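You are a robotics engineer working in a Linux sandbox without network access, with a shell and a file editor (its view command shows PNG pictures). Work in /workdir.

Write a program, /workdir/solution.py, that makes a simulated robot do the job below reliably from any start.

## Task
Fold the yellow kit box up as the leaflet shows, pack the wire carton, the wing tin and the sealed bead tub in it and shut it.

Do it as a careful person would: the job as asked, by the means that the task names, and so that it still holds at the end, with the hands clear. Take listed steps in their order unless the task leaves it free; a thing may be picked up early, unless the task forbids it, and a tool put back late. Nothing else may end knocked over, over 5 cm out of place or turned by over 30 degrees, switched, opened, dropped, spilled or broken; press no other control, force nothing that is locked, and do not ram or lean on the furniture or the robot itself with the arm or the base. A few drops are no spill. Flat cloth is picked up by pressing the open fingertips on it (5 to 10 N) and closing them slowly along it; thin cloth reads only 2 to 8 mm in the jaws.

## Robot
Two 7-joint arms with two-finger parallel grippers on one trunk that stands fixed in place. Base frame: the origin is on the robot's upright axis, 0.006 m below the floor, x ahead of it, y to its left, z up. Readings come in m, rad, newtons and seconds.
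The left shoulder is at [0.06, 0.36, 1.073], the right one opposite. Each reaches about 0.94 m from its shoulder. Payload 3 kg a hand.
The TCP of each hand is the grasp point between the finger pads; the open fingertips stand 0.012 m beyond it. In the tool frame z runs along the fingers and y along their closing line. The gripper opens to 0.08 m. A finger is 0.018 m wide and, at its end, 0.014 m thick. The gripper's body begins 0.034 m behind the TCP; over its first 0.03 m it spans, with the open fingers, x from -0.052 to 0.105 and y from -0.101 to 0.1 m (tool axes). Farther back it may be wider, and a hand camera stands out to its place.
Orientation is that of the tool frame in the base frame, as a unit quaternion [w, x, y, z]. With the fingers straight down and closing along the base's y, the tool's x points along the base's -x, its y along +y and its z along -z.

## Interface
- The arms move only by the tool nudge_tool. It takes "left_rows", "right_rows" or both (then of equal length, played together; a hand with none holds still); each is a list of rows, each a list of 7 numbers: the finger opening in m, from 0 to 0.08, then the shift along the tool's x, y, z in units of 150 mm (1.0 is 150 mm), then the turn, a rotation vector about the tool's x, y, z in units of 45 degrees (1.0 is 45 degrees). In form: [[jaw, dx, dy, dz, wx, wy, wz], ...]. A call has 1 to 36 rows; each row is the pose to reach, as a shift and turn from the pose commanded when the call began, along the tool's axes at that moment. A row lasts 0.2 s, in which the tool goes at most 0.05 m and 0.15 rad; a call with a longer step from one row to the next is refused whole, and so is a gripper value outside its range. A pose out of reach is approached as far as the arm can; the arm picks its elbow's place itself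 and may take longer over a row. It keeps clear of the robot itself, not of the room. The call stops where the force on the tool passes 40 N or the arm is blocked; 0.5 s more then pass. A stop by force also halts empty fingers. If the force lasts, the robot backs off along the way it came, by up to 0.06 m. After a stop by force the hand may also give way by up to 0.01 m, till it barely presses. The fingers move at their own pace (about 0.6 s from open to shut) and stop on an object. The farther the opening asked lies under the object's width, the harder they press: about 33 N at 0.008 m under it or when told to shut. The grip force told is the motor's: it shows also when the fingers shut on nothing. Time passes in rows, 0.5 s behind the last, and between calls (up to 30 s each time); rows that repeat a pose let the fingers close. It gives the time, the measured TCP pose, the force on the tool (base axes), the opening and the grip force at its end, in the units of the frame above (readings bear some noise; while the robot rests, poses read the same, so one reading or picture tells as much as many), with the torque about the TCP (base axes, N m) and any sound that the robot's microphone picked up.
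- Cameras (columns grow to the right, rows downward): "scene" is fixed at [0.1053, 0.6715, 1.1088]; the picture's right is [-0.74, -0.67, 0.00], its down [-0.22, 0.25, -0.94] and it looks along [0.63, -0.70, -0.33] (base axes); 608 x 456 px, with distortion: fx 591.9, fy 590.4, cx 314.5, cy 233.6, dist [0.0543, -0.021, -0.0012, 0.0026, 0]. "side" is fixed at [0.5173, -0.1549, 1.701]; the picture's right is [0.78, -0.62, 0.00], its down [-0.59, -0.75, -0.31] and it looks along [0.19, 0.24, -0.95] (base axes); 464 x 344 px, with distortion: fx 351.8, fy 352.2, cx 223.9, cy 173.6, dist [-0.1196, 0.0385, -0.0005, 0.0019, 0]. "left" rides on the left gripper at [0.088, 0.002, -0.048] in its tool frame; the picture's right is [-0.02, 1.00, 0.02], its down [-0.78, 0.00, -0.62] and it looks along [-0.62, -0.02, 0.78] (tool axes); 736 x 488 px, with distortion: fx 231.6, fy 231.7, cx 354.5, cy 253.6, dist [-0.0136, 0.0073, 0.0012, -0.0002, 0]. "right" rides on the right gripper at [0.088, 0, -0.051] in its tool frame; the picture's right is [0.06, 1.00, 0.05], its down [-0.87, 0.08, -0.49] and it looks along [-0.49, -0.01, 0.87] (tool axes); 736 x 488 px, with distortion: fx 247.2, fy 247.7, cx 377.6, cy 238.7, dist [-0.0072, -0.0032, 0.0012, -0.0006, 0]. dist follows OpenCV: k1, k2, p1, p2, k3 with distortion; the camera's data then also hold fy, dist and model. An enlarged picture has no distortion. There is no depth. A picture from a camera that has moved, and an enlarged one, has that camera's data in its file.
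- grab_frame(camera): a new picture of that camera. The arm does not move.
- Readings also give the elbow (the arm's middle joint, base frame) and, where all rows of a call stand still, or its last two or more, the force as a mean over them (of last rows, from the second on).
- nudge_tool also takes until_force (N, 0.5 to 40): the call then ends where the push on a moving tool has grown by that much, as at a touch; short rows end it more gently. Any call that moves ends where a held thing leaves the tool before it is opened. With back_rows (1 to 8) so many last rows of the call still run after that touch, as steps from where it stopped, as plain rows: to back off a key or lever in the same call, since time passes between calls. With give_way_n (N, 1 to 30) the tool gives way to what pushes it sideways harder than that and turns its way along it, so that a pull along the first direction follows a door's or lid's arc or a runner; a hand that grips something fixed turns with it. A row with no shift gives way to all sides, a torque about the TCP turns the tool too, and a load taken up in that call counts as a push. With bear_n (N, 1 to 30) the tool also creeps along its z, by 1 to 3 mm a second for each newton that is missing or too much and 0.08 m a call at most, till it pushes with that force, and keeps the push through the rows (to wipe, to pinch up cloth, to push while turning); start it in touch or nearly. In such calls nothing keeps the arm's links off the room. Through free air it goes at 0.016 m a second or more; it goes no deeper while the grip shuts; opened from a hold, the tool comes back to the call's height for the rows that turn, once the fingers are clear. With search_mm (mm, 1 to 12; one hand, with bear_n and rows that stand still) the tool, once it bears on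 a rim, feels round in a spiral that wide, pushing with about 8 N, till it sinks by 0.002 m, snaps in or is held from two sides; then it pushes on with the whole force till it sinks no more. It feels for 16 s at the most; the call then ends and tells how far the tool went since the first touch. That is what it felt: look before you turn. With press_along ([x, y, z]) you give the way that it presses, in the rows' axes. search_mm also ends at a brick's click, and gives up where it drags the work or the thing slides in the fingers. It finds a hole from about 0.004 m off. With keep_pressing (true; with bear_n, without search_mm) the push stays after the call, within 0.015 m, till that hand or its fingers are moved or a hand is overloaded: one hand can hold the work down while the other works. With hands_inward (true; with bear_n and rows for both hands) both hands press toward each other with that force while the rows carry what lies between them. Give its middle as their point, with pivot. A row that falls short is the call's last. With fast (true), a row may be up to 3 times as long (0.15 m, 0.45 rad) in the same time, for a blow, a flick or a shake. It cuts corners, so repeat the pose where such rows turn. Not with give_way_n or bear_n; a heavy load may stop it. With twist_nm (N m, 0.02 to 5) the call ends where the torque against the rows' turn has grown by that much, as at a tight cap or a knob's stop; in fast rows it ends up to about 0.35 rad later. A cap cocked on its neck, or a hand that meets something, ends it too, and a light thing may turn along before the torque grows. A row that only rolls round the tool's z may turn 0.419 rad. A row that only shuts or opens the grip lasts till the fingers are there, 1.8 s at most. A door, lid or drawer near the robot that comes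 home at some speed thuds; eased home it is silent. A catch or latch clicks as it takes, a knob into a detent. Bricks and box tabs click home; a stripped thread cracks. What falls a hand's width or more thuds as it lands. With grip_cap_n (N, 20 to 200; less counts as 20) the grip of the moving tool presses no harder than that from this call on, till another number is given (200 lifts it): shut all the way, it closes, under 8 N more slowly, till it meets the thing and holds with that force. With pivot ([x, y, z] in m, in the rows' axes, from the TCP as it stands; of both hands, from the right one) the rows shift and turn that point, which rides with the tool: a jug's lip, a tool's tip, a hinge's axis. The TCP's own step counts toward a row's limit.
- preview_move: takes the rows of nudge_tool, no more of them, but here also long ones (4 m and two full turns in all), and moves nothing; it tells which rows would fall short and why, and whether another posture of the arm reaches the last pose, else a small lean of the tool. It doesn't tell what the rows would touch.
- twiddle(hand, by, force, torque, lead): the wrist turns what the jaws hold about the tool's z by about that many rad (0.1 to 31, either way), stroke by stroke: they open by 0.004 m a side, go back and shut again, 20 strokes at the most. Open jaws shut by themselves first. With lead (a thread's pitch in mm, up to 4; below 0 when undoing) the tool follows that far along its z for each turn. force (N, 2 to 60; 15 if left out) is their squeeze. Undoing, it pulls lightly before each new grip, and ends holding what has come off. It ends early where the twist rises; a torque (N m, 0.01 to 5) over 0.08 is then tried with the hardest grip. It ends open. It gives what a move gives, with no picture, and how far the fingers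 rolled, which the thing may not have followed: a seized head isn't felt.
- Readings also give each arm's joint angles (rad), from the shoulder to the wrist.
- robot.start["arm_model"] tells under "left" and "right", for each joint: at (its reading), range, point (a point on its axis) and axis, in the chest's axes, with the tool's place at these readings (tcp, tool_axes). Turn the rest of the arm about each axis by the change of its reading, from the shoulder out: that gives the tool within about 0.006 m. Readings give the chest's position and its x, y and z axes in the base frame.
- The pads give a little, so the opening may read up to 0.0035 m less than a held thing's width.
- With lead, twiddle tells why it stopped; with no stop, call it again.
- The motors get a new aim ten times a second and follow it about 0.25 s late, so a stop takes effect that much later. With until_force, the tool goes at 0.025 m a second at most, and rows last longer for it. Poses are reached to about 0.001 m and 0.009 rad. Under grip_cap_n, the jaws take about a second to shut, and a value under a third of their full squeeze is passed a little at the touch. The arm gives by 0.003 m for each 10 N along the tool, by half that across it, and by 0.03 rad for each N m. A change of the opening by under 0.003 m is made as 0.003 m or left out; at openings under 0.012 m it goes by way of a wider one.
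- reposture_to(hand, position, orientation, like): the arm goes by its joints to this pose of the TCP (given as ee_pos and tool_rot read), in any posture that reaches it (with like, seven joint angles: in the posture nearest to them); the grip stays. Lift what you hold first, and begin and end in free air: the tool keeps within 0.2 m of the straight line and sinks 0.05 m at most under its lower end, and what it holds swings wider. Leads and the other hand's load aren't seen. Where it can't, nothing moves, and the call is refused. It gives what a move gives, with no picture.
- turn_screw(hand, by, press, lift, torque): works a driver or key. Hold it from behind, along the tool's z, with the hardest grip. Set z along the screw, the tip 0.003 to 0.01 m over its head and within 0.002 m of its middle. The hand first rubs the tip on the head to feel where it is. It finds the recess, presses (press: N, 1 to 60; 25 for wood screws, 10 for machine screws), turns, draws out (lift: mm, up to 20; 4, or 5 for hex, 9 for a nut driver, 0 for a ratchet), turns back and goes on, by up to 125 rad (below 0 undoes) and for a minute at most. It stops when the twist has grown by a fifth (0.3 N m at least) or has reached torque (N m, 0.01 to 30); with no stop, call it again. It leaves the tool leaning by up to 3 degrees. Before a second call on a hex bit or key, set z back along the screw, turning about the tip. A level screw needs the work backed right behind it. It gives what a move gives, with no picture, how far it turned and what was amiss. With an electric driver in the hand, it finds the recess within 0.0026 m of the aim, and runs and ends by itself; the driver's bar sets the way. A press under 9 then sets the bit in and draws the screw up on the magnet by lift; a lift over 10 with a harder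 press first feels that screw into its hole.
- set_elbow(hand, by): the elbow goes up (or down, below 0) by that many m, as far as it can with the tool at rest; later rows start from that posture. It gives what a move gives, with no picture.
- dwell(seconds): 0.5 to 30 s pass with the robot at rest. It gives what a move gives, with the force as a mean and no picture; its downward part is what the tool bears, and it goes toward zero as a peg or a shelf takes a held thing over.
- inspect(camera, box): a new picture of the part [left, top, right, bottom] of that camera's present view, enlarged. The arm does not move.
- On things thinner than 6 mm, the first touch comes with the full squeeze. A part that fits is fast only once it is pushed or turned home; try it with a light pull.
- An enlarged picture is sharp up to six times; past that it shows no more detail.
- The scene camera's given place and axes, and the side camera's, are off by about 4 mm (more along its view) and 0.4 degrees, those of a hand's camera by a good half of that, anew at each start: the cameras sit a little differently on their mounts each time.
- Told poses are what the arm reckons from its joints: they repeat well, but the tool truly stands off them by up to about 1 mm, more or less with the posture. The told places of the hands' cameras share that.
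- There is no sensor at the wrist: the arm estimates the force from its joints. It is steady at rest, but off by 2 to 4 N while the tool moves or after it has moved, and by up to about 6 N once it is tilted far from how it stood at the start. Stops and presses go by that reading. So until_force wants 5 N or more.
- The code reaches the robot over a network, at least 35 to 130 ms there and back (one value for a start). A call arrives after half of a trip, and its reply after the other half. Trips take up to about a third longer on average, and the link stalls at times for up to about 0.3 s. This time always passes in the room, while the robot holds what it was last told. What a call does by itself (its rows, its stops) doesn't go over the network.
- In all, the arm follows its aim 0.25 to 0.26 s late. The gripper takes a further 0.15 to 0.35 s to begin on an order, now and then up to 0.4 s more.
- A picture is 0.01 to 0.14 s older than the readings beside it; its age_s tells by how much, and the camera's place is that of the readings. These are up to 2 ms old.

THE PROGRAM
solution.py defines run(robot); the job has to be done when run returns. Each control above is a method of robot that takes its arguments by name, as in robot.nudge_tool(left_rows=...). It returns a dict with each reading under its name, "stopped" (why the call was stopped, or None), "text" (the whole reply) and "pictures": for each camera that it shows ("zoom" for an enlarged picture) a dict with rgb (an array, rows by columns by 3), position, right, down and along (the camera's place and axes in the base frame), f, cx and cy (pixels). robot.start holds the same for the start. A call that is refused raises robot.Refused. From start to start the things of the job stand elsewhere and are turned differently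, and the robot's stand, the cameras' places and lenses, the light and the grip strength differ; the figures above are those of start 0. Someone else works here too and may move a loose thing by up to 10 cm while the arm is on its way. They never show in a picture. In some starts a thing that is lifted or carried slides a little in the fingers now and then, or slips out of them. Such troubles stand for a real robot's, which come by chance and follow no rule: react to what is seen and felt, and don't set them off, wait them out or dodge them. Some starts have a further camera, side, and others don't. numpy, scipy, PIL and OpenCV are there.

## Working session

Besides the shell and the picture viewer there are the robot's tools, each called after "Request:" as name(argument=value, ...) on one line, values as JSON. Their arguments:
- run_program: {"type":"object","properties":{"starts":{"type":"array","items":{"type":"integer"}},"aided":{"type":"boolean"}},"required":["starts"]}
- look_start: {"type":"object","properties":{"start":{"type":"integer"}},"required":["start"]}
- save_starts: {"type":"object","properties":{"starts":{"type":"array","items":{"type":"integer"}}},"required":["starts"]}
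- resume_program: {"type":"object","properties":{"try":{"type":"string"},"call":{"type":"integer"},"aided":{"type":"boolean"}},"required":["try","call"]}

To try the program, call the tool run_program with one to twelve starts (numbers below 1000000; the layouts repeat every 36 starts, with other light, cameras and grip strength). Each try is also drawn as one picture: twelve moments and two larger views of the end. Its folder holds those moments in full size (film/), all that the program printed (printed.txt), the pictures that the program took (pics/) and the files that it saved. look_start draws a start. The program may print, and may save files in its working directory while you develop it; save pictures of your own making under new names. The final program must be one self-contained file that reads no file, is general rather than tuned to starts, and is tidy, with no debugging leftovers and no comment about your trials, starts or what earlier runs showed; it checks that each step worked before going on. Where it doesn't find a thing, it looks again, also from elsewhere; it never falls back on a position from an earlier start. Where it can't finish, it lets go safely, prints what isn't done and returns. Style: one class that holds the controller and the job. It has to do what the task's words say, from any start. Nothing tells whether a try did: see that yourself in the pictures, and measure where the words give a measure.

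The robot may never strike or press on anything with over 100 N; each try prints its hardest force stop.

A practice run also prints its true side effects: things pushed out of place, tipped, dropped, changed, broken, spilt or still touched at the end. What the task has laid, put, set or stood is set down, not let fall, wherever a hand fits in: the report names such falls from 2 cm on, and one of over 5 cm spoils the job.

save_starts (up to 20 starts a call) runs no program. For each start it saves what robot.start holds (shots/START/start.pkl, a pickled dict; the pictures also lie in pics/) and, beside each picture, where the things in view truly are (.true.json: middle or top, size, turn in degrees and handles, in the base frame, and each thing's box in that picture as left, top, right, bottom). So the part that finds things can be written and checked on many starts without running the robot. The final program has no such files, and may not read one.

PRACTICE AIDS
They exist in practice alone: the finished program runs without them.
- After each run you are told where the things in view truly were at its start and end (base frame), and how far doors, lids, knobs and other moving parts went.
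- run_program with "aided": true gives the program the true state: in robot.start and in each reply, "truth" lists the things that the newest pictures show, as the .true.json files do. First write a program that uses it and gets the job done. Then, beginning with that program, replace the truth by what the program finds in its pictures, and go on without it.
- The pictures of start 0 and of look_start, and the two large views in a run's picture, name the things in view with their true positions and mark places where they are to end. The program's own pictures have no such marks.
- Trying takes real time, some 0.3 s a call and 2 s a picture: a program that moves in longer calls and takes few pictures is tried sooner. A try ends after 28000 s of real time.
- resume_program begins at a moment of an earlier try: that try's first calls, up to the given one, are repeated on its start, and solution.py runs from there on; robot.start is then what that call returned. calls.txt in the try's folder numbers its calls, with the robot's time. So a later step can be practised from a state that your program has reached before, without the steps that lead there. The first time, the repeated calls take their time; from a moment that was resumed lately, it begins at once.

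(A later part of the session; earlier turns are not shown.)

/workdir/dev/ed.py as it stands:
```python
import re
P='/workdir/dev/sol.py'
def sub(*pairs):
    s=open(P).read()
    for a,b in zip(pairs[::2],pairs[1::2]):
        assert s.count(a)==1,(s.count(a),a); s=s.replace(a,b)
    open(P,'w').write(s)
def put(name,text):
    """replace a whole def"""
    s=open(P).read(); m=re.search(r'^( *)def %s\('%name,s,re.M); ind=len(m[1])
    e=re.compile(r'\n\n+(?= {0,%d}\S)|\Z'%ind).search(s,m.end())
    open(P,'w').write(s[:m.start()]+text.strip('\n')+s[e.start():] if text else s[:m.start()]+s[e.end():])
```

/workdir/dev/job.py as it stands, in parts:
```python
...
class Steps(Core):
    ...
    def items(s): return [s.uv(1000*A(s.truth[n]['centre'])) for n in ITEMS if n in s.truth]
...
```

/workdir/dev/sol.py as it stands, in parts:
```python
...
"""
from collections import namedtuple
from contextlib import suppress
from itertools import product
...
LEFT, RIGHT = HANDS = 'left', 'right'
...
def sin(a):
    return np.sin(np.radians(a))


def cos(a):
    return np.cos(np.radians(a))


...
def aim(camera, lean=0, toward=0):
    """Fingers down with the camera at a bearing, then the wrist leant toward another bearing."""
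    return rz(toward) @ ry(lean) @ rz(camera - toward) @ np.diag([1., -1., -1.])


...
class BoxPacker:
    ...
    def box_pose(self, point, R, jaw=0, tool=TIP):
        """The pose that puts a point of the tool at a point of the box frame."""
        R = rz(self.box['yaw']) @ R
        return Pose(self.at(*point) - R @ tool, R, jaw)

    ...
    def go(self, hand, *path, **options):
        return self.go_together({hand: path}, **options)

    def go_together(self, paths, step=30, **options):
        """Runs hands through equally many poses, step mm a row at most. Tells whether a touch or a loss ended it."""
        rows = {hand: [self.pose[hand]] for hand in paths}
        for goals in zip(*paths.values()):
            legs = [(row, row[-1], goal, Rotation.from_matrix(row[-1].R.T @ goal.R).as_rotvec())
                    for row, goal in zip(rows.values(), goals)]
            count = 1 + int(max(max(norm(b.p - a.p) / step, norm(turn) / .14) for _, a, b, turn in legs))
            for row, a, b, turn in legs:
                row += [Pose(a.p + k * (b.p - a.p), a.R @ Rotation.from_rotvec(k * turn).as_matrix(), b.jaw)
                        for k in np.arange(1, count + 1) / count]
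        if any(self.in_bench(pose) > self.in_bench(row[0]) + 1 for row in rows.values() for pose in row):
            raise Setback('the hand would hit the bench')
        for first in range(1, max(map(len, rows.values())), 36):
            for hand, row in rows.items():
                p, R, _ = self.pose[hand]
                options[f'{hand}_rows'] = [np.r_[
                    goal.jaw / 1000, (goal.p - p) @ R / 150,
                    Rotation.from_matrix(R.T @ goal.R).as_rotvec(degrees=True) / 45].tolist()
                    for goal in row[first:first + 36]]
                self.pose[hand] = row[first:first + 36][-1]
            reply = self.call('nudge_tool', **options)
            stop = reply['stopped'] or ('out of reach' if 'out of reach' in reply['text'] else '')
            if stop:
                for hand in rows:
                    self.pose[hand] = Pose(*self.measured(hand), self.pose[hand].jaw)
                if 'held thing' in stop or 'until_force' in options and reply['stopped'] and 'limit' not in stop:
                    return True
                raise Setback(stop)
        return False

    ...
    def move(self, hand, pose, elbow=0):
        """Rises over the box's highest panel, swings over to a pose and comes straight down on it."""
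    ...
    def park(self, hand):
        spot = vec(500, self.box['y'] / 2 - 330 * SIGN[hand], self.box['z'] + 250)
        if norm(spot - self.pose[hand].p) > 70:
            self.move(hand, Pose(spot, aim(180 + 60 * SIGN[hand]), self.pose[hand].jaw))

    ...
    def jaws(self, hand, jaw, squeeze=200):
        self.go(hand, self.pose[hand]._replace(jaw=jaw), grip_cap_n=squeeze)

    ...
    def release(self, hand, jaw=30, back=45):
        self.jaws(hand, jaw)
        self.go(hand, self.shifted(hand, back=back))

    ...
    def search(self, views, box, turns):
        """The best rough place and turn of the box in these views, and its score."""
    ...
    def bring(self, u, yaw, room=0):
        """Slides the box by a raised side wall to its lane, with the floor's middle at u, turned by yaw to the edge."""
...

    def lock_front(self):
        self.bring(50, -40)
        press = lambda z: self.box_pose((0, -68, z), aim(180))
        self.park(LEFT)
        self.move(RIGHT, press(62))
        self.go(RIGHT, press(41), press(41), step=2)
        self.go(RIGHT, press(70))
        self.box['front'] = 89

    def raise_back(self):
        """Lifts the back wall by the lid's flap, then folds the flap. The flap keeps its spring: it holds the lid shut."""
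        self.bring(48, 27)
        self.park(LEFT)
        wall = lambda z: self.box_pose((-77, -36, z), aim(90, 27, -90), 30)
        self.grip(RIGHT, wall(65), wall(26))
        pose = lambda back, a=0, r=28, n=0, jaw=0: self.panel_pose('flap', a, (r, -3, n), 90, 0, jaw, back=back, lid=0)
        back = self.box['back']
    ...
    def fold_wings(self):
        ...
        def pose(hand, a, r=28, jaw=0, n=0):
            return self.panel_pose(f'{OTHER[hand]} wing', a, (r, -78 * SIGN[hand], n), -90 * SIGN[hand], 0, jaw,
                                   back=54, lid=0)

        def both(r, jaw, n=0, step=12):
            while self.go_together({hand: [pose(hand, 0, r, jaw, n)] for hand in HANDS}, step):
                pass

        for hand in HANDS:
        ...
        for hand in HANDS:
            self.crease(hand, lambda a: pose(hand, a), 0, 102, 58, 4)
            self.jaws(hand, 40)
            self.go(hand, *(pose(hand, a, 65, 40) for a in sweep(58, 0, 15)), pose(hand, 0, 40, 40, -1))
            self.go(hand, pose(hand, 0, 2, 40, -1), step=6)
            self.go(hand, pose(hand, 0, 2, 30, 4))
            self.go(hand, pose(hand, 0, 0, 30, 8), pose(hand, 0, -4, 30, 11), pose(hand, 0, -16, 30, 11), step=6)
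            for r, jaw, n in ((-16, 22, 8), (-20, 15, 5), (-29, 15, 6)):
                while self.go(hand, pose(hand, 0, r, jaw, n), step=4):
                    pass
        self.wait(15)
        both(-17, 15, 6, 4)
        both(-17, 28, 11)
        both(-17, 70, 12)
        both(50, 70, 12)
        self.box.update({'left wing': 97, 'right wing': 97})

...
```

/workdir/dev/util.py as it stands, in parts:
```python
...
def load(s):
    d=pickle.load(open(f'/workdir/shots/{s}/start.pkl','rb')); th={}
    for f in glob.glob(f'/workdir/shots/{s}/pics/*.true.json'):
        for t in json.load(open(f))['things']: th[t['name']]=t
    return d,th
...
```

Request:
run_program(starts=[4,5,9,11,12,13], aided=true)

```text
start 4: the program ran to its end; ended at 1142 s after 553 calls; force stops 0; side effects: none; picture: runs/067_start4/film.png
truly, at the start (base frame, m): yellow kit box middle [0.712, 0.112, 0.746], turned 26.0 degrees; wire carton middle [0.738, -0.16, 0.754], turned -65.0 degrees; yellow kit box inside top [0.711, 0.114, 0.748], turned 26.0 degrees; wing tin middle [0.862, -0.097, 0.753], turned -153.0 degrees; sealed bead tub middle [0.613, -0.128, 0.756], turned -113.0 degrees; yellow kit box lid middle [0.633, 0.278, 0.746], turned to 0.0 degrees (shut 90.0, open 0.0); yellow kit box left lid wing middle [0.552, 0.242, 0.746], turned to 0.0 degrees (shut 90.0, open 0.0); yellow kit box back wall middle [0.671, 0.197, 0.746], turned to -0.0 degrees (shut 90.0, open 0.0); yellow kit box left back ear middle [0.582, 0.154, 0.746], turned to 0.0 degrees (shut 90.0, open 0.0); yellow kit box lid flap middle [0.597, 0.354, 0.746], turned to 0.0 degrees (shut 90.0, open 0.0); yellow kit box right lid wing middle [0.712, 0.318, 0.746], turned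 to 0.0 degrees (shut 90.0, open 0.0); yellow kit box right back ear middle [0.761, 0.239, 0.746], turned to 0.0 degrees (shut 90.0, open 0.0); yellow kit box left side middle [0.623, 0.069, 0.746], turned to -0.0 degrees (shut 90.0, open 0.0); round punch middle [0.667, -0.233, 0.773], turned -85.0 degrees; guide plate middle [0.653, -0.392, 0.752], turned -89.0 degrees; round punch middle [0.709, -0.229, 0.773], turned -85.0 degrees
truly, at the end (base frame, m): yellow kit box middle [0.637, 0.026, 0.746], turned 61.0 degrees; yellow kit box inside top [0.636, 0.027, 0.748], turned 61.0 degrees; yellow kit box right side middle [0.675, 0.093, 0.769], turned to 89.3 degrees (shut 90.0, open 0.0); yellow kit box right lid wing middle [0.667, 0.089, 0.774], turned to 98.1 degrees (shut 90.0, open 0.0); yellow kit box lid middle [0.631, 0.029, 0.79], turned to 93.4 degrees (shut 90.0, open 0.0); yellow kit box wall top middle [0.697, -0.008, 0.792], turned to 82.8 degrees (shut 90.0, open 0.0); yellow kit box lid flap middle [0.69, -0.003, 0.771], turned to 86.1 degrees (shut 90.0, open 0.0); yellow kit box inner wall middle [0.694, -0.006, 0.77], turned to 96.3 degrees (shut 90.0, open 0.0); yellow kit box front wall middle [0.7, -0.009, 0.769], turned to 89.4 degrees (shut 90.0, open 0.0); yellow kit box back wall middle [0.574, 0.061, 0.769], turned to 87.3 degrees (shut 90.0, open 0.0); yellow kit box left lid wing middle [0.599, -0.033, 0.773], turned to 94.8 degrees (shut 90.0, open 0.0); yellow kit box left side middle [0.6, -0.04, 0.769], turned to 91.1 degrees (shut 90.0, open 0.0); round punch middle [0.667, -0.233, 0.773], turned -85.0 degrees; box leaflet middle [1.018, 0.14, 0.877], turned -85.0 degrees; guide plate middle [0.653, -0.392, 0.752], turned -89.0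 degrees; round punch middle [0.709, -0.229, 0.773], turned -85.0 degrees
truly, parts that move: yellow kit box lid turns from 90 (shut) to 0 (open) degrees: 0 at the start, -2.5 to 93.4 on the way, 93.4 at the end; yellow kit box left lid wing turns from 90 (shut) to 0 (open) degrees: 0 at the start, -1.6 to 159.2 on the way, 94.8 at the end; yellow kit box back wall turns from 90 (shut) to 0 (open) degrees: -0 at the start, -1.1 to 90.7 on the way, 87.3 at the end; yellow kit box left back ear turns from 90 (shut) to 0 (open) degrees: 0 at the start, 0 to 157.9 on the way, 89.4 at the end; yellow kit box lid flap turns from 90 (shut) to 0 (open) degrees: 0 at the start, -2.7 to 91.4 on the way, 86.1 at the end; yellow kit box right lid wing turns from 90 (shut) to 0 (open) degrees: 0 at the start, -0.4 to 172 on the way, 98.1 at the end; yellow kit box right back ear turns from 90 (shut) to 0 (open) degrees: 0 at the start, 0 to 160.7 on the way, 89.3 at the end; yellow kit box left side turns from 90 (shut) to 0 (open) degrees: -0 at the start, -0 to 119.4 on the way, 91.1 at the end

start 5: the program ran to its end; ended at 1135 s after 573 calls; force stops 0; side effects: none; picture: runs/067_start5/film.png
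truly, at the start (base frame, m): yellow kit box middle [0.653, 0.149, 0.739], turned 12.0 degrees; wire carton middle [0.735, -0.094, 0.746], turned 13.0 degrees; yellow kit box inside top [0.653, 0.151, 0.741], turned 12.0 degrees; wing tin middle [0.598, -0.074, 0.746], turned 166.0 degrees; sealed bead tub middle [0.807, -0.101, 0.747], turned 13.0 degrees; round punch middle [0.614, -0.191, 0.769], turned -87.0 degrees; yellow kit box left lid wing middle [0.527, 0.312, 0.739], turned to 0.0 degrees (shut 90.0, open 0.0); yellow kit box lid middle [0.615, 0.328, 0.739], turned to 0.0 degrees (shut 90.0, open 0.0); yellow kit box left back ear middle [0.537, 0.22, 0.739], turned to 0.0 degrees (shut 90.0, open 0.0); yellow kit box back wall middle [0.634, 0.241, 0.739], turned to -0.0 degrees (shut 90.0, open 0.0); round punch middle [0.663, -0.189, 0.769], turned -87.0 degrees; yellow kit box lid flap middle [0.597, 0.411, 0.739], turned to 0.0 degrees (shut 90.0, open 0.0); yellow kit box right lid wing middle [0.701, 0.35, 0.739], turned to 0.0 degrees (shut 90.0, open 0.0); yellow kit box left side middle [0.556, 0.128, 0.739], turned to 0.0 degrees (shut 90.0, open 0.0); round punch middle [0.711, -0.187, 0.769], turned -87.0 degrees; yellow kit box right back ear middle [0.73, 0.262, 0.739], turned to 0.0 degrees (shut 90.0, open 0.0)
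truly, at the end (base frame, m): yellow kit box middle [0.617, 0.082, 0.739], turned 60.0 degrees; yellow kit box inside top [0.616, 0.083, 0.741], turned 60.0 degrees; yellow kit box right side middle [0.655, 0.149, 0.762], turned to 89.5 degrees (shut 90.0, open 0.0); yellow kit box right lid wing middle [0.648, 0.145, 0.765], turned to 96.9 degrees (shut 90.0, open 0.0); yellow kit box lid middle [0.611, 0.086, 0.782], turned to 94.4 degrees (shut 90.0, open 0.0); yellow kit box wall top middle [0.677, 0.048, 0.785], turned to 84.1 degrees (shut 90.0, open 0.0); yellow kit box lid flap middle [0.67, 0.052, 0.762], turned to 85.2 degrees (shut 90.0, open 0.0); yellow kit box inner wall middle [0.673, 0.05, 0.763], turned to 95.0 degrees (shut 90.0, open 0.0); yellow kit box front wall middle [0.68, 0.047, 0.762], turned to 89.4 degrees (shut 90.0, open 0.0); yellow kit box back wall middle [0.554, 0.118, 0.762], turned to 87.3 degrees (shut 90.0, open 0.0); yellow kit box left lid wing middle [0.578, 0.023, 0.765], turned to 94.8 degrees (shut 90.0, open 0.0); yellow kit box left side middle [0.58, 0.016, 0.762], turned to 90.7 degrees (shut 90.0, open 0.0); box leaflet middle [0.948, 0.188, 0.87], turned -79.0 degrees; round punch middle [0.614, -0.191, 0.769], turned -87.0 degrees; guide plate middle [0.628, -0.353, 0.745], turned -73.0 degrees; round punch middle [0.663, -0.189, 0.769], turned -87.0 degrees
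truly, parts that move: yellow kit box left lid wing turns from 90 (shut) to 0 (open) degrees: 0 at the start, -0.9 to 163.9 on the way, 94.8 at the end; yellow kit box lid turns from 90 (shut) to 0 (open) degrees: 0 at the start, -2.3 to 94.4 on the way, 94.4 at the end; yellow kit box left back ear turns from 90 (shut) to 0 (open) degrees: 0 at the start, 0 to 155.8 on the way, 89.4 at the end; yellow kit box back wall turns from 90 (shut) to 0 (open) degrees: -0 at the start, -1.4 to 90.7 on the way, 87.3 at the end; yellow kit box lid flap turns from 90 (shut) to 0 (open) degrees: 0 at the start, -2.7 to 91.4 on the way, 85.2 at the end; yellow kit box right lid wing turns from 90 (shut) to 0 (open) degrees: 0 at the start, 0 to 163.5 on the way, 96.9 at the end; yellow kit box left side turns from 90 (shut) to 0 (open) degrees: 0 at the start, 0 to 119.7 on the way, 90.7 at the end; yellow kit box right back ear turns from 90 (shut) to 0 (open) degrees: 0 at the start, -0.7 to 161.5 on the way, 89.4 at the end

start 9: the program ran to its end; ended at 1071 s after 532 calls; force stops 0; side effects: none; picture: runs/067_start9/film.png
truly, at the start (base frame, m): yellow kit box middle [0.67, 0.113, 0.744], turned 28.0 degrees; wire carton middle [0.778, -0.162, 0.752], turned -167.0 degrees; yellow kit box inside top [0.669, 0.115, 0.746], turned 28.0 degrees; wing tin middle [0.572, -0.126, 0.751], turned -108.0 degrees; sealed bead tub middle [0.71, -0.147, 0.754], turned 173.0 degrees; yellow kit box lid middle [0.583, 0.275, 0.744], turned to -0.0 degrees (shut 90.0, open 0.0); yellow kit box back wall middle [0.626, 0.196, 0.744], turned to -0.0 degrees (shut 90.0, open 0.0); round punch middle [0.586, -0.235, 0.774], turned -89.0 degrees;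 yellow kit box right lid wing middle [0.66, 0.319, 0.744], turned to 0.0 degrees (shut 90.0, open 0.0); yellow kit box left lid wing middle [0.504, 0.235, 0.744], turned to 0.0 degrees (shut 90.0, open 0.0); round punch middle [0.634, -0.235, 0.774], turned -89.0 degrees; yellow kit box right back ear middle [0.713, 0.243, 0.744], turned to 0.0 degrees (shut 90.0, open 0.0); yellow kit box left back ear middle [0.539, 0.149, 0.744], turned to 0.0 degrees (shut 90.0, open 0.0); yellow kit box lid flap middle [0.543, 0.349, 0.744], turned to 0.0 degrees (shut 90.0, open 0.0); round punch middle [0.682, -0.234, 0.774], turned -89.0 degrees; round punch middle [0.729, -0.234, 0.774], turned -89.0 degrees
truly, at the end (base frame, m): yellow kit box inside top [0.616, 0.032, 0.746], turned 61.0 degrees; yellow kit box right side middle [0.655, 0.098, 0.767], turned to 89.4 degrees (shut 90.0, open 0.0); yellow kit box right lid wing middle [0.648, 0.096, 0.771], turned to 91.7 degrees (shut 90.0, open 0.0); yellow kit box lid middle [0.611, 0.034, 0.788], turned to 94.1 degrees (shut 90.0, open 0.0); yellow kit box wall top middle [0.677, -0.002, 0.79], turned to 83.6 degrees (shut 90.0, open 0.0); yellow kit box lid flap middle [0.67, 0.002, 0.768], turned to 85.5 degrees (shut 90.0, open 0.0); yellow kit box inner wall middle [0.674, -0.001, 0.768], turned to 95.4 degrees (shut 90.0, open 0.0); yellow kit box front wall middle [0.68, -0.004, 0.767], turned to 89.4 degrees (shut 90.0, open 0.0); yellow kit box back wall middle [0.554, 0.067, 0.767], turned to 87.3 degrees (shut 90.0, open 0.0); yellow kit box left side middle [0.58, -0.036, 0.767], turned to 90.5 degrees (shut 90.0, open 0.0); box leaflet middle [0.938, 0.22, 0.876], turned -87.0 degrees; round punch middle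 [0.586, -0.235, 0.774], turned -89.0 degrees; round punch middle [0.634, -0.235, 0.774], turned -89.0 degrees; guide plate middle [0.592, -0.434, 0.75], turned -78.0 degrees; round punch middle [0.682, -0.234, 0.774], turned -89.0 degrees; cutter die middle [0.697, -0.388, 0.767], turned -69.0 degrees
truly, parts that move: yellow kit box lid turns from 90 (shut) to 0 (open) degrees: -0 at the start, -2.3 to 94.1 on the way, 94.1 at the end; yellow kit box back wall turns from 90 (shut) to 0 (open) degrees: -0 at the start, -1.4 to 90.7 on the way, 87.3 at the end; yellow kit box right lid wing turns from 90 (shut) to 0 (open) degrees: 0 at the start, -0.2 to 160.7 on the way, 91.7 at the end; yellow kit box left lid wing turns from 90 (shut) to 0 (open) degrees: 0 at the start, -1 to 160.9 on the way, 95.4 at the end; yellow kit box right back ear turns from 90 (shut) to 0 (open) degrees: 0 at the start, 0 to 160.9 on the way, 89.5 at the end; yellow kit box left back ear turns from 90 (shut) to 0 (open) degrees: 0 at the start, 0 to 157.6 on the way, 89.4 at the end; yellow kit box lid flap turns from 90 (shut) to 0 (open) degrees: 0 at the start, -2.2 to 91.4 on the way, 85.5 at the end; yellow kit box left side turns from 90 (shut) to 0 (open) degrees: 0 at the start, 0 to 120.6 on the way, 90.5 at the end

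start 11: the program ran to its end; ended at 1069 s after 536 calls; force stops 0; side effects: none; picture: runs/067_start11/film.png
truly, at the start (base frame, m): yellow kit box middle [0.707, 0.1, 0.747], turned 5.0 degrees; wire carton middle [0.788, -0.16, 0.754], turned 170.0 degrees; yellow kit box inside top [0.707, 0.101, 0.749], turned 5.0 degrees; wing tin middle [0.584, -0.142, 0.754], turned 83.0 degrees; sealed bead tub middle [0.717, -0.126, 0.756], turned 153.0 degrees; round punch middle [0.6, -0.243, 0.774], turned -91.0 degrees; round punch middle [0.644, -0.243, 0.774], turned -91.0 degrees; yellow kit box left back ear middle [0.601, 0.185, 0.747], turned to 0.0 degrees (shut 90.0, open 0.0); round punch middle [0.688, -0.244, 0.774], turned -91.0 degrees; yellow kit box left side middle [0.608, 0.091, 0.747], turned to -0.0 degrees (shut 90.0, open 0.0); yellow kit box left lid wing middle [0.603, 0.277, 0.747], turned to 0.0 degrees (shut 90.0, open 0.0); round punch middle [0.732, -0.244, 0.774], turned -91.0 degrees; punch stand middle [0.71, -0.244, 0.753], turned -91.0 degrees; yellow kit box left front ear middle [0.617, -0.005, 0.747], turned to -0.0 degrees (shut 90.0, open 0.0); yellow kit box back wall middle [0.699, 0.194, 0.747], turned to -0.0 degrees (shut 90.0, open 0.0); guide plate middle [0.608, -0.428, 0.752], turned -86.0 degrees
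truly, at the end (base frame, m): yellow kit box middle [0.618, 0.021, 0.747], turned 61.0 degrees; yellow kit box inside top [0.617, 0.022, 0.749], turned 61.0 degrees; yellow kit box right side middle [0.655, 0.089, 0.77], turned to 89.3 degrees (shut 90.0, open 0.0); yellow kit box right lid wing middle [0.648, 0.085, 0.774], turned to 96.0 degrees (shut 90.0, open 0.0); yellow kit box lid middle [0.612, 0.025, 0.791], turned to 93.8 degrees (shut 90.0, open 0.0); yellow kit box wall top middle [0.679, -0.012, 0.793], turned to 81.9 degrees (shut 90.0, open 0.0); yellow kit box lid flap middle [0.671, -0.008, 0.772], turned to 85.8 degrees (shut 90.0, open 0.0); yellow kit box inner wall middle [0.675, -0.01, 0.771], turned to 97.1 degrees (shut 90.0, open 0.0); yellow kit box front wall middle [0.681, -0.013, 0.77], turned to 89.4 degrees (shut 90.0, open 0.0); yellow kit box back wall middle [0.555, 0.056, 0.77], turned to 87.3 degrees (shut 90.0, open 0.0); yellow kit box left lid wing middle [0.581, -0.038, 0.774], turned to 95.9 degrees (shut 90.0, open 0.0); yellow kit box left side middle [0.582, -0.046, 0.77], turned to 90.7 degrees (shut 90.0, open 0.0); round punch middle [0.6, -0.243, 0.774], turned -91.0 degrees; round punch middle [0.644, -0.243, 0.774], turned -91.0 degrees; box leaflet middle [0.984, 0.117, 0.878], turned -88.0 degrees; guide plate middle [0.608, -0.428, 0.752], turned -86.0 degrees
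truly, parts that move: yellow kit box left back ear turns from 90 (shut) to 0 (open) degrees: 0 at the start, 0 to 156.5 on the way, 89.4 at the end; yellow kit box left side turns from 90 (shut) to 0 (open) degrees: -0 at the start, -0 to 119.8 on the way, 90.7 at the end; yellow kit box left lid wing turns from 90 (shut) to 0 (open) degrees: 0 at the start, -1.6 to 161.5 on the way, 95.9 at the end; yellow kit box left front ear turns from 90 (shut) to 0 (open) degrees: -0 at the start, -0 to 145.6 on the way, 89.6 at the end; yellow kit box back wall turns from 90 (shut) to 0 (open) degrees: -0 at the start, -1.2 to 90.7 on the way, 87.3 at the end; yellow kit box right side turns from 90 (shut) to 0 (open) degrees: -0 at the start, -0 to 134.3 on the way, 89.3 at the end; yellow kit box right back ear turns from 90 (shut) to 0 (open) degrees: 0 at the start, 0 to 161 on the way, 89.5 at the end; yellow kit box front wall turns from 90 (shut) to 0 (open) degrees: -0 at the start, -0 to 91.3 on the way, 89.4 at the end

start 12: the program ran to its end; ended at 623 s after 282 calls; force stops 0; side effects: none; picture: runs/067_start12/film.png
truly, at the start (base frame, m): yellow kit box middle [0.701, 0.07, 0.743], turned 21.0 degrees; wire carton middle [0.639, -0.14, 0.75], turned 105.0 degrees; yellow kit box inside top [0.701, 0.072, 0.744], turned 21.0 degrees; wing tin middle [0.695, -0.225, 0.75], turned 57.0 degrees; sealed bead tub middle [0.831, -0.208, 0.751], turned 134.0 degrees; round punch middle [0.623, -0.342, 0.772], turned -85.0 degrees; yellow kit box left back ear middle [0.575, 0.121, 0.743], turned to 0.0 degrees (shut 90.0, open 0.0); round punch middle [0.669, -0.338, 0.772], turned -85.0 degrees; yellow kit box back wall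 middle [0.667, 0.158, 0.743], turned to -0.0 degrees (shut 90.0, open 0.0); yellow kit box left side middle [0.609, 0.034, 0.743], turned to 0.0 degrees (shut 90.0, open 0.0); yellow kit box left lid wing middle [0.551, 0.211, 0.743], turned to 0.0 degrees (shut 90.0, open 0.0); yellow kit box lid middle [0.635, 0.241, 0.743], turned to -0.0 degrees (shut 90.0, open 0.0); round punch middle [0.716, -0.334, 0.772], turned -85.0 degrees; yellow kit box right back ear middle [0.759, 0.193, 0.743], turned to 0.0 degrees (shut 90.0, open 0.0); yellow kit box left front ear middle [0.644, -0.056, 0.743], turned to -0.0 degrees (shut 90.0, open 0.0); yellow kit box right side middle [0.794, 0.106, 0.743], turned to -0.0 degrees (shut 90.0, open 0.0)
truly, at the end (base frame, m): yellow kit box middle [0.618, 0.025, 0.743], turned -45.0 degrees; wire carton middle [0.639, -0.14, 0.75], turned 105.0 degrees; yellow kit box inside top [0.619, 0.026, 0.745], turned -45.0 degrees; wing tin middle [0.695, -0.225, 0.75], turned 57.0 degrees; sealed bead tub middle [0.831, -0.208, 0.751], turned 134.0 degrees; round punch middle [0.623, -0.342, 0.772], turned -85.0 degrees; round punch middle [0.669, -0.338, 0.772], turned -85.0 degrees; yellow kit box left lid wing middle [0.688, 0.219, 0.743], turned to 0.1 degrees (shut 90.0, open 0.0); yellow kit box left back ear middle [0.629, 0.109, 0.766], turned to 92.9 degrees (shut 90.0, open 0.0); round punch middle [0.716, -0.334, 0.772], turned -85.0 degrees; yellow kit box left side middle [0.564, 0.08, 0.766], turned to 88.3 degrees (shut 90.0, open 0.0); guide plate middle [0.615, -0.499, 0.748], turned -92.0 degrees; round punch middle [0.763, -0.33, 0.772], turned -85.0 degrees; punch stand middle [0.74, -0.332, 0.75], turned -85.0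 degrees; yellow kit box wall top middle [0.569, -0.023, 0.789], turned to 70.1 degrees (shut 90.0, open 0.0); yellow kit box back wall middle [0.685, 0.091, 0.743], turned to -0.1 degrees (shut 90.0, open 0.0)
truly, parts that move: yellow kit box left back ear turns from 90 (shut) to 0 (open) degrees: 0 at the start, 0 to 156.8 on the way, 92.9 at the end; yellow kit box back wall turns from 90 (shut) to 0 (open) degrees: -0 at the start, -1.5 to 0.2 on the way, -0.1 at the end; yellow kit box left side turns from 90 (shut) to 0 (open) degrees: 0 at the start, 0 to 119.8 on the way, 88.3 at the end; yellow kit box left lid wing turns from 90 (shut) to 0 (open) degrees: 0 at the start, 0 to 0.1 on the way, 0.1 at the end; yellow kit box lid turns from 90 (shut) to 0 (open) degrees: -0 at the start, -0.6 to 0.1 on the way, 0.1 at the end; yellow kit box right back ear turns from 90 (shut) to 0 (open) degrees: 0 at the start, 0 to 159.3 on the way, 94.1 at the end; yellow kit box left front ear turns from 90 (shut) to 0 (open) degrees: -0 at the start, -0 to 144.3 on the way, 89.6 at the end; yellow kit box right side turns from 90 (shut) to 0 (open) degrees: -0 at the start, -0 to 134.3 on the way, 88.3 at the end
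Not done: click the tabs home, and all after it (it did not hold).

start 13: the program ran to its end; ended at 1145 s after 573 calls; force stops 0; side effects: none; picture: runs/067_start13/film.png
truly, at the start (base frame, m): yellow kit box middle [0.716, 0.117, 0.746], turned -2.0 degrees; wire carton middle [0.7, -0.094, 0.753], turned -11.0 degrees; yellow kit box inside top [0.716, 0.118, 0.748], turned -2.0 degrees; wing tin middle [0.632, -0.085, 0.753], turned 69.0 degrees; sealed bead tub middle [0.567, -0.045, 0.754], turned 80.0 degrees; guide plate middle [0.571, -0.331, 0.752], turned -113.0 degrees; round punch middle [0.595, -0.181, 0.773], turned -97.0 degrees; round punch middle [0.638, -0.186, 0.773], turned -97.0 degrees; round punch middle [0.682, -0.191, 0.773], turned -97.0 degrees; cutter die middle [0.695, -0.351, 0.77], turned -95.0 degrees; yellow kit box left back ear middle [0.621, 0.214, 0.746], turned to 0.0 degrees (shut 90.0, open 0.0); round punch middle [0.726, -0.196, 0.773], turned -97.0 degrees; yellow kit box left lid wing middle [0.634, 0.306, 0.746], turned to 0.0 degrees (shut 90.0, open 0.0); punch stand middle [0.704, -0.194, 0.752], turned -97.0 degrees; yellow kit box left side middle [0.617, 0.12, 0.746], turned to -0.0 degrees (shut 90.0, open 0.0); round punch middle [0.769, -0.201, 0.773], turned -97.0 degrees
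truly, at the end (base frame, m): yellow kit box middle [0.621, 0.083, 0.746], turned 60.0 degrees; yellow kit box inside top [0.619, 0.083, 0.748], turned 60.0 degrees; yellow kit box right side middle [0.659, 0.149, 0.769], turned to 89.3 degrees (shut 90.0, open 0.0); yellow kit box right lid wing middle [0.651, 0.146, 0.773], turned to 95.6 degrees (shut 90.0, open 0.0); yellow kit box right back ear middle [0.587, 0.161, 0.769], turned to 89.5 degrees (shut 90.0, open 0.0); yellow kit box lid middle [0.615, 0.086, 0.79], turned to 93.6 degrees (shut 90.0, open 0.0); yellow kit box wall top middle [0.68, 0.049, 0.792], turned to 82.3 degrees (shut 90.0, open 0.0); yellow kit box lid flap middle [0.673, 0.053, 0.771], turned to 86.0 degrees (shut 90.0, open 0.0); yellow kit box inner wall middle [0.677, 0.051, 0.77], turned to 96.7 degrees (shut 90.0, open 0.0); yellow kit box front wall middle [0.683, 0.047, 0.769], turned to 89.4 degrees (shut 90.0, open 0.0); yellow kit box back wall middle [0.557, 0.118, 0.769], turned to 87.3 degrees (shut 90.0, open 0.0); yellow kit box left side middle [0.583, 0.016, 0.769], turned to 90.5 degrees (shut 90.0, open 0.0); guide plate middle [0.571, -0.331, 0.752], turned -113.0 degrees; round punch middle [0.595, -0.181, 0.773], turned -97.0 degrees; round punch middle [0.638, -0.186, 0.773], turned -97.0 degrees; box leaflet middle [0.993, 0.207, 0.877], turned -102.0 degrees
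truly, parts that move: yellow kit box left back ear turns from 90 (shut) to 0 (open) degrees: 0 at the start, 0 to 155.6 on the way, 89.4 at the end; yellow kit box left lid wing turns from 90 (shut) to 0 (open) degrees: 0 at the start, -1.1 to 163.2 on the way, 96.9 at the end; yellow kit box left side turns from 90 (shut) to 0 (open) degrees: -0 at the start, -0 to 120.3 on the way, 90.5 at the end; yellow kit box back wall turns from 90 (shut) to 0 (open) degrees: -0 at the start, -1.5 to 90.7 on the way, 87.3 at the end; yellow kit box right side turns from 90 (shut) to 0 (open) degrees: -0 at the start, -0 to 134.8 on the way, 89.3 at the end; yellow kit box right back ear turns from 90 (shut) to 0 (open) degrees: 0 at the start, -0.5 to 160.6 on the way, 89.5 at the end; yellow kit box front wall turns from 90 (shut) to 0 (open) degrees: -0 at the start, -0.1 to 91.2 on the way, 89.4 at the end; yellow kit box lid turns from 90 (shut) to 0 (open) degrees: 0 at the start, -2.6 to 93.6 on the way, 93.6 at the end
```

```bash
cd /workdir; dev/S '067*' | grep -v -E 'click, click|pack:8.. go . F[0-9] .* touch|^== ' | cut -c1-230
```

```text
# 067_start11
 ! 447 fold_wings:760 go l F3 o14.9 e1 the held thing left the tool
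END 534 t=1068
  x=618 y=21 z=746 ya=61 lbe=89 le=91 lw=96 lfe=90 ba=87 ri=89 rbe=90 fr=89 li=94 to=82 rw=96 rfe=90 in=97 fl=86
# 067_start12
 ! 224 roll_front:702 go r F1 o18.0 e2 the held thing left the tool
END 280 t=623
  x=618 y=25 z=741 ya=-45 lbe=93 le=88 rbe=94 lfe=90 ri=88 fr=90 to=70 rfe=90 in=108
# 067_start13
 415 spot
END 571 t=1144
  x=621 y=83 z=745 ya=60 lbe=89 lw=97 le=90 ba=87 ri=89 rbe=90 fr=89 li=94 to=82 rw=96 rfe=90 lfe=90 in=97 fl=86
# 067_start4
 405 spot tin [-5.3 -1.8] 1 [-2. -3.]
 ! 464 fold_wings:760 go l F4 o13.7 e2 the held thing left the tool
END 551 t=1141
  x=637 y=26 z=745 ya=61 li=93 lw=95 ba=87 lbe=89 fl=86 rw=98 rbe=89 le=91 ri=89 fr=89 to=83 rfe=90 lfe=90 in=96
# 067_start5
 ! 496 fold_wings:760 go r F3 o13.0 e1 the held thing left the tool
END 571 t=1135
  x=617 y=82 z=738 ya=60 lw=95 li=94 lbe=89 ba=87 fl=85 rw=97 le=91 rbe=89 ri=90 fr=89 to=84 rfe=90 lfe=90 in=95
# 067_start9
 ! 453 fold_wings:758 go r F6 o30.2 e9 the held thing left the tool
END 530 t=1071
  x=617 y=31 z=743 ya=61 li=94 ba=87 rw=92 lw=95 rbe=90 lbe=89 fl=86 le=90 ri=89 fr=89 to=84 lfe=90 rfe=90 in=95
```

```bash
cd /workdir && cp dev/sol.py dev/sol_067.py; dev/F 067_start12 214 280 | grep -E '=|lock_front:71[34]|roll_front:70' | cut -c1-130; grep ' look ' runs/067_start12/log.txt | tail -5 | cut -c1-100; for r in 067_start{4,5,9,11,13} 061_start{1,2,3,8,16}; do echo $r; grep -E 'roll_front.* go r .*=|roll_front.*release r|lock_front.*=' runs/$r/full.txt | tail -5 | cut -d' ' -f1,5- | cut -c1-70 | tr '\n' '|'; echo; done
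```

```text
216 roll_front:695 go r F7 o35.4 e2  lfe=93 ri=85 fr=91 to=72 rfe=106 in=13
217 roll_front:697 go r F9 o35.4 e5  y=24 ri=91 to=83 rfe=103 in=20
218 roll_front:698 release l F1 o29.8 e1  to=88 in=18
222 roll_front:700 go r F5 o36.0 e2  x=619 le=90 to=97 rfe=92 in=35
223 roll_front:701 go r F4 o28.0 e3  lfe=91 in=56
224 roll_front:702 go r F1 o18.0 e2 row 1 the held thing left the tool
225 roll_front:703 go r F2 o9.2 g35 e1  in=108
226 roll_front:705 release r F3 o40.2 e1  to=70
227 roll_front:705 release r F2 o40.2 e1  
240 lock_front:713 go r F17 o0.0 e8  
241 lock_front:714 go r F2 o0.0 e1  
253 lock_front:713 go r F17 o0.0 e8  
254 lock_front:714 go r F4 o0.0 e0  
266 lock_front:713 go r F17 o0.0 e8  
267 lock_front:714 go r F5 o0.0 e1  
 206 look 625,22,-45 err 0.6 0.2 -0.5 le=70/71
 235 look 618,26,-46 err 0.1 -0.3 0.3 fr=90/90
 249 look 618,26,-46 err 0.1 0.2 0.3
 262 look 618,26,-46 err 0.1 0.7 -0.7
 275 look 618,26,-46 err 0.1 0.7 -0.7
067_start4
236 F5 o20.7 g10 e2  to=85 lfe=90 in=79|237 F2 o9.4 g28 e1  to=74 in=107|238 F1 o40.3 e1  y=38 in=103|239 F1 o40.3 e0  |252 F16 o0.0 e8 heard: click, click to=82 in=97|
067_start5
227 F6 o20.5 g11 e1  to=84 in=81|228 F3 o9.3 g39 e1  to=74 in=106|229 F2 o40.3 e1  in=103|230 F2 o40.3 e1  |243 F17 o0.0 e9 heard: click, click to=84 in=95|
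067_start9
236 F5 o20.2 g9 e2  ri=89 to=84 in=82|237 F4 o9.4 g30 e1  to=74 in=106|238 F2 o40.3 e1  in=103|239 F4 o40.3 e0  |252 F19 o0.0 e8 heard: click, click to=83 in=96|
067_start11
236 F3 o21.1 g13 e1  lfe=90 to=86 rfe=90 in=78|237 F4 o9.2 g34 e1  y=34 to=74 in=107|238 F2 o40.2 e0  in=103|239 F1 o40.2 e1  |252 F15 o0.0 e7 heard: click, click to=82 in=97|
067_start13
239 F5 o19.7 g10 e2  to=83 in=83|240 F4 o9.2 g41 e2  to=74 in=107|241 F1 o40.2 e2  in=104|242 F2 o40.2 e1  |255 F17 o0.0 e8 heard: click, click to=82 in=97|
061_start1
313 F6 o19.1 g10 e2  in=84 lfe=90 ri=89 to=82 rfe=90|314 F5 o9.2 g43 e3  y=222 in=107 to=74|315 F2 o40.3 e1  in=104|316 F2 o40.3 e1  |329 F12 o0.0 e7 heard: click, click in=98 to=81|
061_start2
238 F5 o20.0 g11 e2  lfe=90 in=82 to=83 rfe=90|239 F4 o9.1 g41 e2  in=107 to=74|240 F2 o40.2 e2  in=104|241 F2 o40.2 e0  |254 F18 o0.0 e7 heard: click, click in=96 to=83|
061_start3
228 F4 o20.0 g10 e2  to=82 lfe=90 rfe=90 in=83|229 F3 o9.2 g27 e1  to=74 in=106|230 F1 o40.3 e0  in=103|231 F1 o40.3 e1  |244 F13 o0.0 e7 heard: click, click to=81 in=98|
061_start8
256 F7 o22.1 g12 e2  rfe=90 to=91 lfe=90 in=71|257 F3 o9.2 g25 e2  to=74 in=106|258 F1 o40.3 e2  in=103|259 F3 o40.3 e1  |272 F14 o0.0 e7 heard: click, click to=81 in=98|
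061_start16
247 F6 o20.1 g12 e2  to=84 lfe=90 rfe=90 in=81|248 F4 o9.2 g42 e1  to=74 in=107|249 F2 o40.1 e0  in=104|250 F2 o40.1 e1  |263 F19 o0.0 e7 heard: click, click to=84 in=95|
```

```bash
cd /workdir && dev/F 067_start9 430 466 | grep -E '=|left' | cut -c1-130; echo;  dev/F 067_start4 452 486 | grep -E '=|left' | cut -c1-130
```

```text
434 fold_wings:749 both l F7 o2.9 g30 e0 r F3 o2.9 g30 e0  ba=52
435 fold_wings:753 crease l F6 o2.9 g30 e1  rw=101
437 fold_wings:753 crease l F3 o2.9 g30 e0  rw=58
440 fold_wings:756 go l F8 o40.0 e2  li=6 ba=48 rw=112
442 fold_wings:758 go l F8 o30.6 e0  rw=131
443 fold_wings:760 go l F7 o21.2 e0  li=3 ba=51 rw=148
444 fold_wings:760 go l F6 o16.6 e1  rw=157
445 fold_wings:760 go l F7 o15.1 e1  rw=161
446 fold_wings:753 crease r F4 o2.9 g30 e1  lw=101
448 fold_wings:753 crease r F3 o2.9 g30 e1  lw=58
451 fold_wings:756 go r F7 o40.0 e1  ya=63 lw=101
453 fold_wings:758 go r F6 o30.2 e9 row 3 the held thing left the tool
454 fold_wings:760 go r F8 o22.3 e2  lw=132
455 fold_wings:760 go r F7 o13.7 e2  lw=153
456 fold_wings:760 go r F8 o13.7 e2  lw=160
458 fold_wings:763 both l F12 o15.8 e2 r F2 o14.0 g3 e0  x=625 y=43 lw=144
459 fold_wings:764 both l F9 o28.1 e3 r F3 o28.1 e1  rw=137 lw=119
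460 fold_wings:765 both l F8 o69.5 e2 r F2 o69.8 e0  ba=43 rw=93 lw=96
461 fold_wings:766 both l F8 o69.5 e2 r F3 o69.8 e0  x=628 li=0

454 fold_wings:749 both l F4 o2.9 g28 e1 r F4 o2.9 g28 e1  ba=52
455 fold_wings:753 crease l F2 o2.9 g28 e1  rw=101
457 fold_wings:753 crease l F3 o2.9 g28 e0  rw=58
460 fold_wings:756 go l F7 o40.0 e2  li=6 ba=48 rw=109
462 fold_wings:758 go l F5 o30.6 e1  rw=130
463 fold_wings:760 go l F3 o21.7 g3 e0  li=3 ba=51 rw=146
464 fold_wings:760 go l F4 o13.7 e2 row 2 the held thing left the tool
465 fold_wings:760 go l F5 o13.5 e1  y=24
466 fold_wings:760 go l F6 o13.4 e2  rw=163
467 fold_wings:753 crease r F3 o2.9 g28 e1  lw=102
469 fold_wings:753 crease r F3 o2.9 g28 e1  lw=58
472 fold_wings:756 go r F4 o40.0 e2  ya=63 lw=103
473 fold_wings:757 go r F6 o30.6 e2  x=640 rw=172
474 fold_wings:758 go r F3 o30.2 e3  x=644 y=30 ya=66 lw=129 rw=162
475 fold_wings:760 go r F3 o22.9 e2  lw=136 ba=49
476 fold_wings:760 go r F4 o15.2 e3  lw=151
477 fold_wings:760 go r F3 o15.2 e3  lw=159
479 fold_wings:763 both l F2 o15.7 e1 r F3 o15.6 g4 e1  y=36 lw=142
480 fold_wings:764 both l F4 o28.1 e0 r F4 o27.6 e2  lw=123 rw=138
481 fold_wings:765 both l F3 o70.5 e1 r F4 o69.6 e1  lw=96 ba=42 rw=99
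```

```bash
cd /workdir && python3 - <<'E'
import sys; sys.path.insert(0,'/workdir/dev')
from rec import *
for d in sorted(glob.glob('/workdir/runs/06[67]_start*')):
    for f in sorted(glob.glob(d+'/look_*.pkl')):
        n=int(f[-7:-4])
        if not 225<n<290: continue
        t=pickle.load(open(f,'rb'))['true']
        if t.get('inner',0)>60 and (t['top']<79 or 'start4' in f):
            a,b,c=t['front'],t['top'],t['inner']; y=-71.7-46.3*cos(a)-5.5*cos(a+b)-47.3*cos(a+b+c); z=1.5+46.3*sin(a)+5.5*sin(a+b)+47.3*sin(a+b+c)
            print(d[-11:],n,a,b,c,'tab %.1f %.2f'%(y,z),t['left'],t['right'],t['left front ear'],t['right front ear'])
E
dev/F 067_start12 222 227 q | cut -c1-150;  dev/F 067_start12 239 241 q | cut -c1-150; dev/F 067_start11 234 239 q | cut -c1-150; dev/F 067_start11 251 253 q | cut -c1-150; ls runs/067_start12/pics | tail -8
```

```text
066_start10 258 89.5 76.3 102.5 tab -65.4 1.87 88.5 88.5 89.6 89.6
066_start11 247 89.5 75.7 103.1 tab -65.4 1.92 88.4 88.5 89.6 89.6
/066_start7 261 89.6 75.4 103.4 tab -65.4 1.94 88.4 88.4 89.6 89.6
/066_start9 247 89.5 76.0 102.9 tab -65.5 1.89 88.4 88.5 89.6 89.6
067_start11 247 89.6 75.7 103.1 tab -65.4 1.91 88.4 88.5 89.6 89.6
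067_start12 235 89.7 70.0 108.2 tab -65.1 2.44 88.3 88.3 89.6 89.6
067_start12 249 89.7 70.0 108.0 tab -64.9 2.45 88.3 88.3 89.6 89.6
067_start12 262 89.7 70.1 107.8 tab -64.8 2.44 88.3 88.3 89.6 89.6
067_start12 275 89.7 70.1 107.6 tab -64.6 2.45 88.3 88.3 89.6 89.6
067_start13 250 89.6 75.5 103.3 tab -65.4 1.93 88.4 88.5 89.6 89.6
/067_start4 247 89.5 75.8 103.0 tab -65.4 1.91 88.4 88.5 89.6 89.6
/067_start4 261 89.4 82.7 96.3 tab -65.4 1.27 88.8 88.9 89.6 89.6
/067_start4 277 89.4 82.7 96.3 tab -65.4 1.27 89.0 88.9 89.6 89.6
/067_start5 238 89.6 75.6 103.2 tab -65.4 1.92 88.4 88.5 89.6 89.6
/067_start9 247 89.6 75.7 103.1 tab -65.4 1.91 88.4 88.5 89.6 89.6
222 ('right', [0.69, 0.72, -0.18, 1.86, 0.21, 0.58, 1.18], [614.0, -48.0, 776.0], [0.3, -3.1, 3.8])
223 ('right', [0.68, 0.74, -0.17, 1.86, 0.22, 0.56, 1.17], [612.0, -50.0, 764.0], [-2.4, -2.7, 1.5])
224 ('right', [0.68, 0.73, -0.17, 1.88, 0.22, 0.55, 1.16], [608.0, -53.0, 763.0], [0.4, -1.2, -0.6])
225 ('right', [0.68, 0.72, -0.17, 1.89, 0.22, 0.55, 1.16], [605.0, -56.0, 762.0], [-0.5, -1.7, 0.6])
226 ('right', [0.68, 0.72, -0.17, 1.89, 0.22, 0.55, 1.16], [605.0, -56.0, 762.0], [-1.2, -2.0, -1.5])
227 ('right', [0.7, 0.6, -0.2, 1.92, 0.19, 0.64, 1.18], [604.0, -56.0, 822.0], [-0.3, -0.6, -2.4])
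239 ('right', [0.6, 0.57, -0.01, 1.98, 0.01, 0.6, 1.37], [570.0, -22.0, 816.0], [-1.2, -1.9, 0.1])
240 ('right', [0.6, 0.6, -0.01, 1.97, 0.01, 0.57, 1.37], [570.0, -21.0, 804.0], [-3.8, -5.9, 15.5])
241 ('right', [0.6, 0.55, -0.02, 1.98, 0.01, 0.61, 1.37], [569.0, -22.0, 824.0], [-0.7, -1.0, -1.2])
234 ('right', [0.71, 0.64, -0.14, 2.0, 0.18, 0.52, 1.16], [570.0, -40.0, 780.0], [0.0, 1.5, 5.5])
235 ('right', [0.7, 0.65, -0.14, 2.0, 0.18, 0.49, 1.15], [566.0, -43.0, 768.0], [0.8, 0.0, 6.0])
236 ('right', [0.7, 0.65, -0.13, 2.02, 0.18, 0.48, 1.15], [564.0, -46.0, 766.0], [1.2, 1.2, 2.7])
237 ('right', [0.7, 0.64, -0.14, 2.03, 0.18, 0.48, 1.15], [561.0, -49.0, 766.0], [0.9, 2.4, 2.4])
238 ('right', [0.7, 0.65, -0.14, 2.03, 0.18, 0.48, 1.15], [561.0, -50.0, 764.0], [1.6, 1.8, -0.2])
239 ('right', [0.73, 0.51, -0.17, 2.06, 0.15, 0.58, 1.17], [561.0, -49.0, 824.0], [0.5, 1.3, 0.0])
251 ('right', [0.65, 0.49, -0.02, 2.11, 0.02, 0.55, 1.34], [525.0, -17.0, 819.0], [1.2, -0.2, 1.7])
252 ('right', [0.65, 0.52, -0.02, 2.1, 0.02, 0.52, 1.34], [526.0, -16.0, 806.0], [-2.3, 1.1, 14.7])
253 ('right', [0.65, 0.47, -0.02, 2.11, 0.02, 0.56, 1.34], [525.0, -18.0, 828.0], [1.4, -0.4, 0.4])
314_left.json
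314_left.png
317_left.json
317_left.png
324_scene.json
324_scene.png
325_side.json
325_side.png
```

```bash
cd /workdir/dev && python3 - <<'E'
from ed import *
sub("from collections import namedtuple\n","import re\nfrom collections import namedtuple\n",
"""                if 'held thing' in stop or 'until_force'""","""                if 'held thing' in stop and all(self.pose[hand].jaw for hand in rows):  # card slid off open jaws
                    reached = first + int(re.search(r'row (\\d+)|$', stop)[1] or 1) - 1
                    return self.go_together({hand: row[reached:] for hand, row in rows.items()}, step, **options)
                if 'held thing' in stop or 'until_force'""",
"""            while self.go_together({hand: [pose(hand, 0, r, jaw, n)] for hand in HANDS}, step):
                pass
""","""            self.go_together({hand: [pose(hand, 0, r, jaw, n)] for hand in HANDS}, step)
""",
"""                while self.go(hand, pose(hand, 0, r, jaw, n), step=4):
                    pass
""","""                self.go(hand, pose(hand, 0, r, jaw, n), step=4)
""")
put('lock_front','''
    def lock_front(self):
        """Pinches the double wall and draws its tabs down into their slots, then presses on its top until they click."""
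        self.bring(50, -40)
        press = lambda z, jaw=0: self.box_pose((0, -68.5, z), aim(180), jaw)
        self.park(LEFT)
        self.move(RIGHT, press(62, 30))
        self.go(RIGHT, press(10, 30), step=12)
        self.jaws(RIGHT, 0)
        self.go(RIGHT, press(2), press(2), step=1.5)
        self.release(RIGHT, 30, 60)
        self.jaws(RIGHT, 0)
        self.go(RIGHT, press(41), press(41), step=2)
        self.go(RIGHT, press(70))
        self.box['front'] = 89
''')
E
cd ..; grep -rhoE 'stopped[^;]*held thing[^;]*' runs/*/full.txt | sed 's/[0-9]\+/N/' | sort | uniq -c; dev/B state=067_start12:235 stop=back
```

```text
     10 stopped in row N (left hand): the held thing left the tool
      6 stopped in row N (right hand): the held thing left the tool
```

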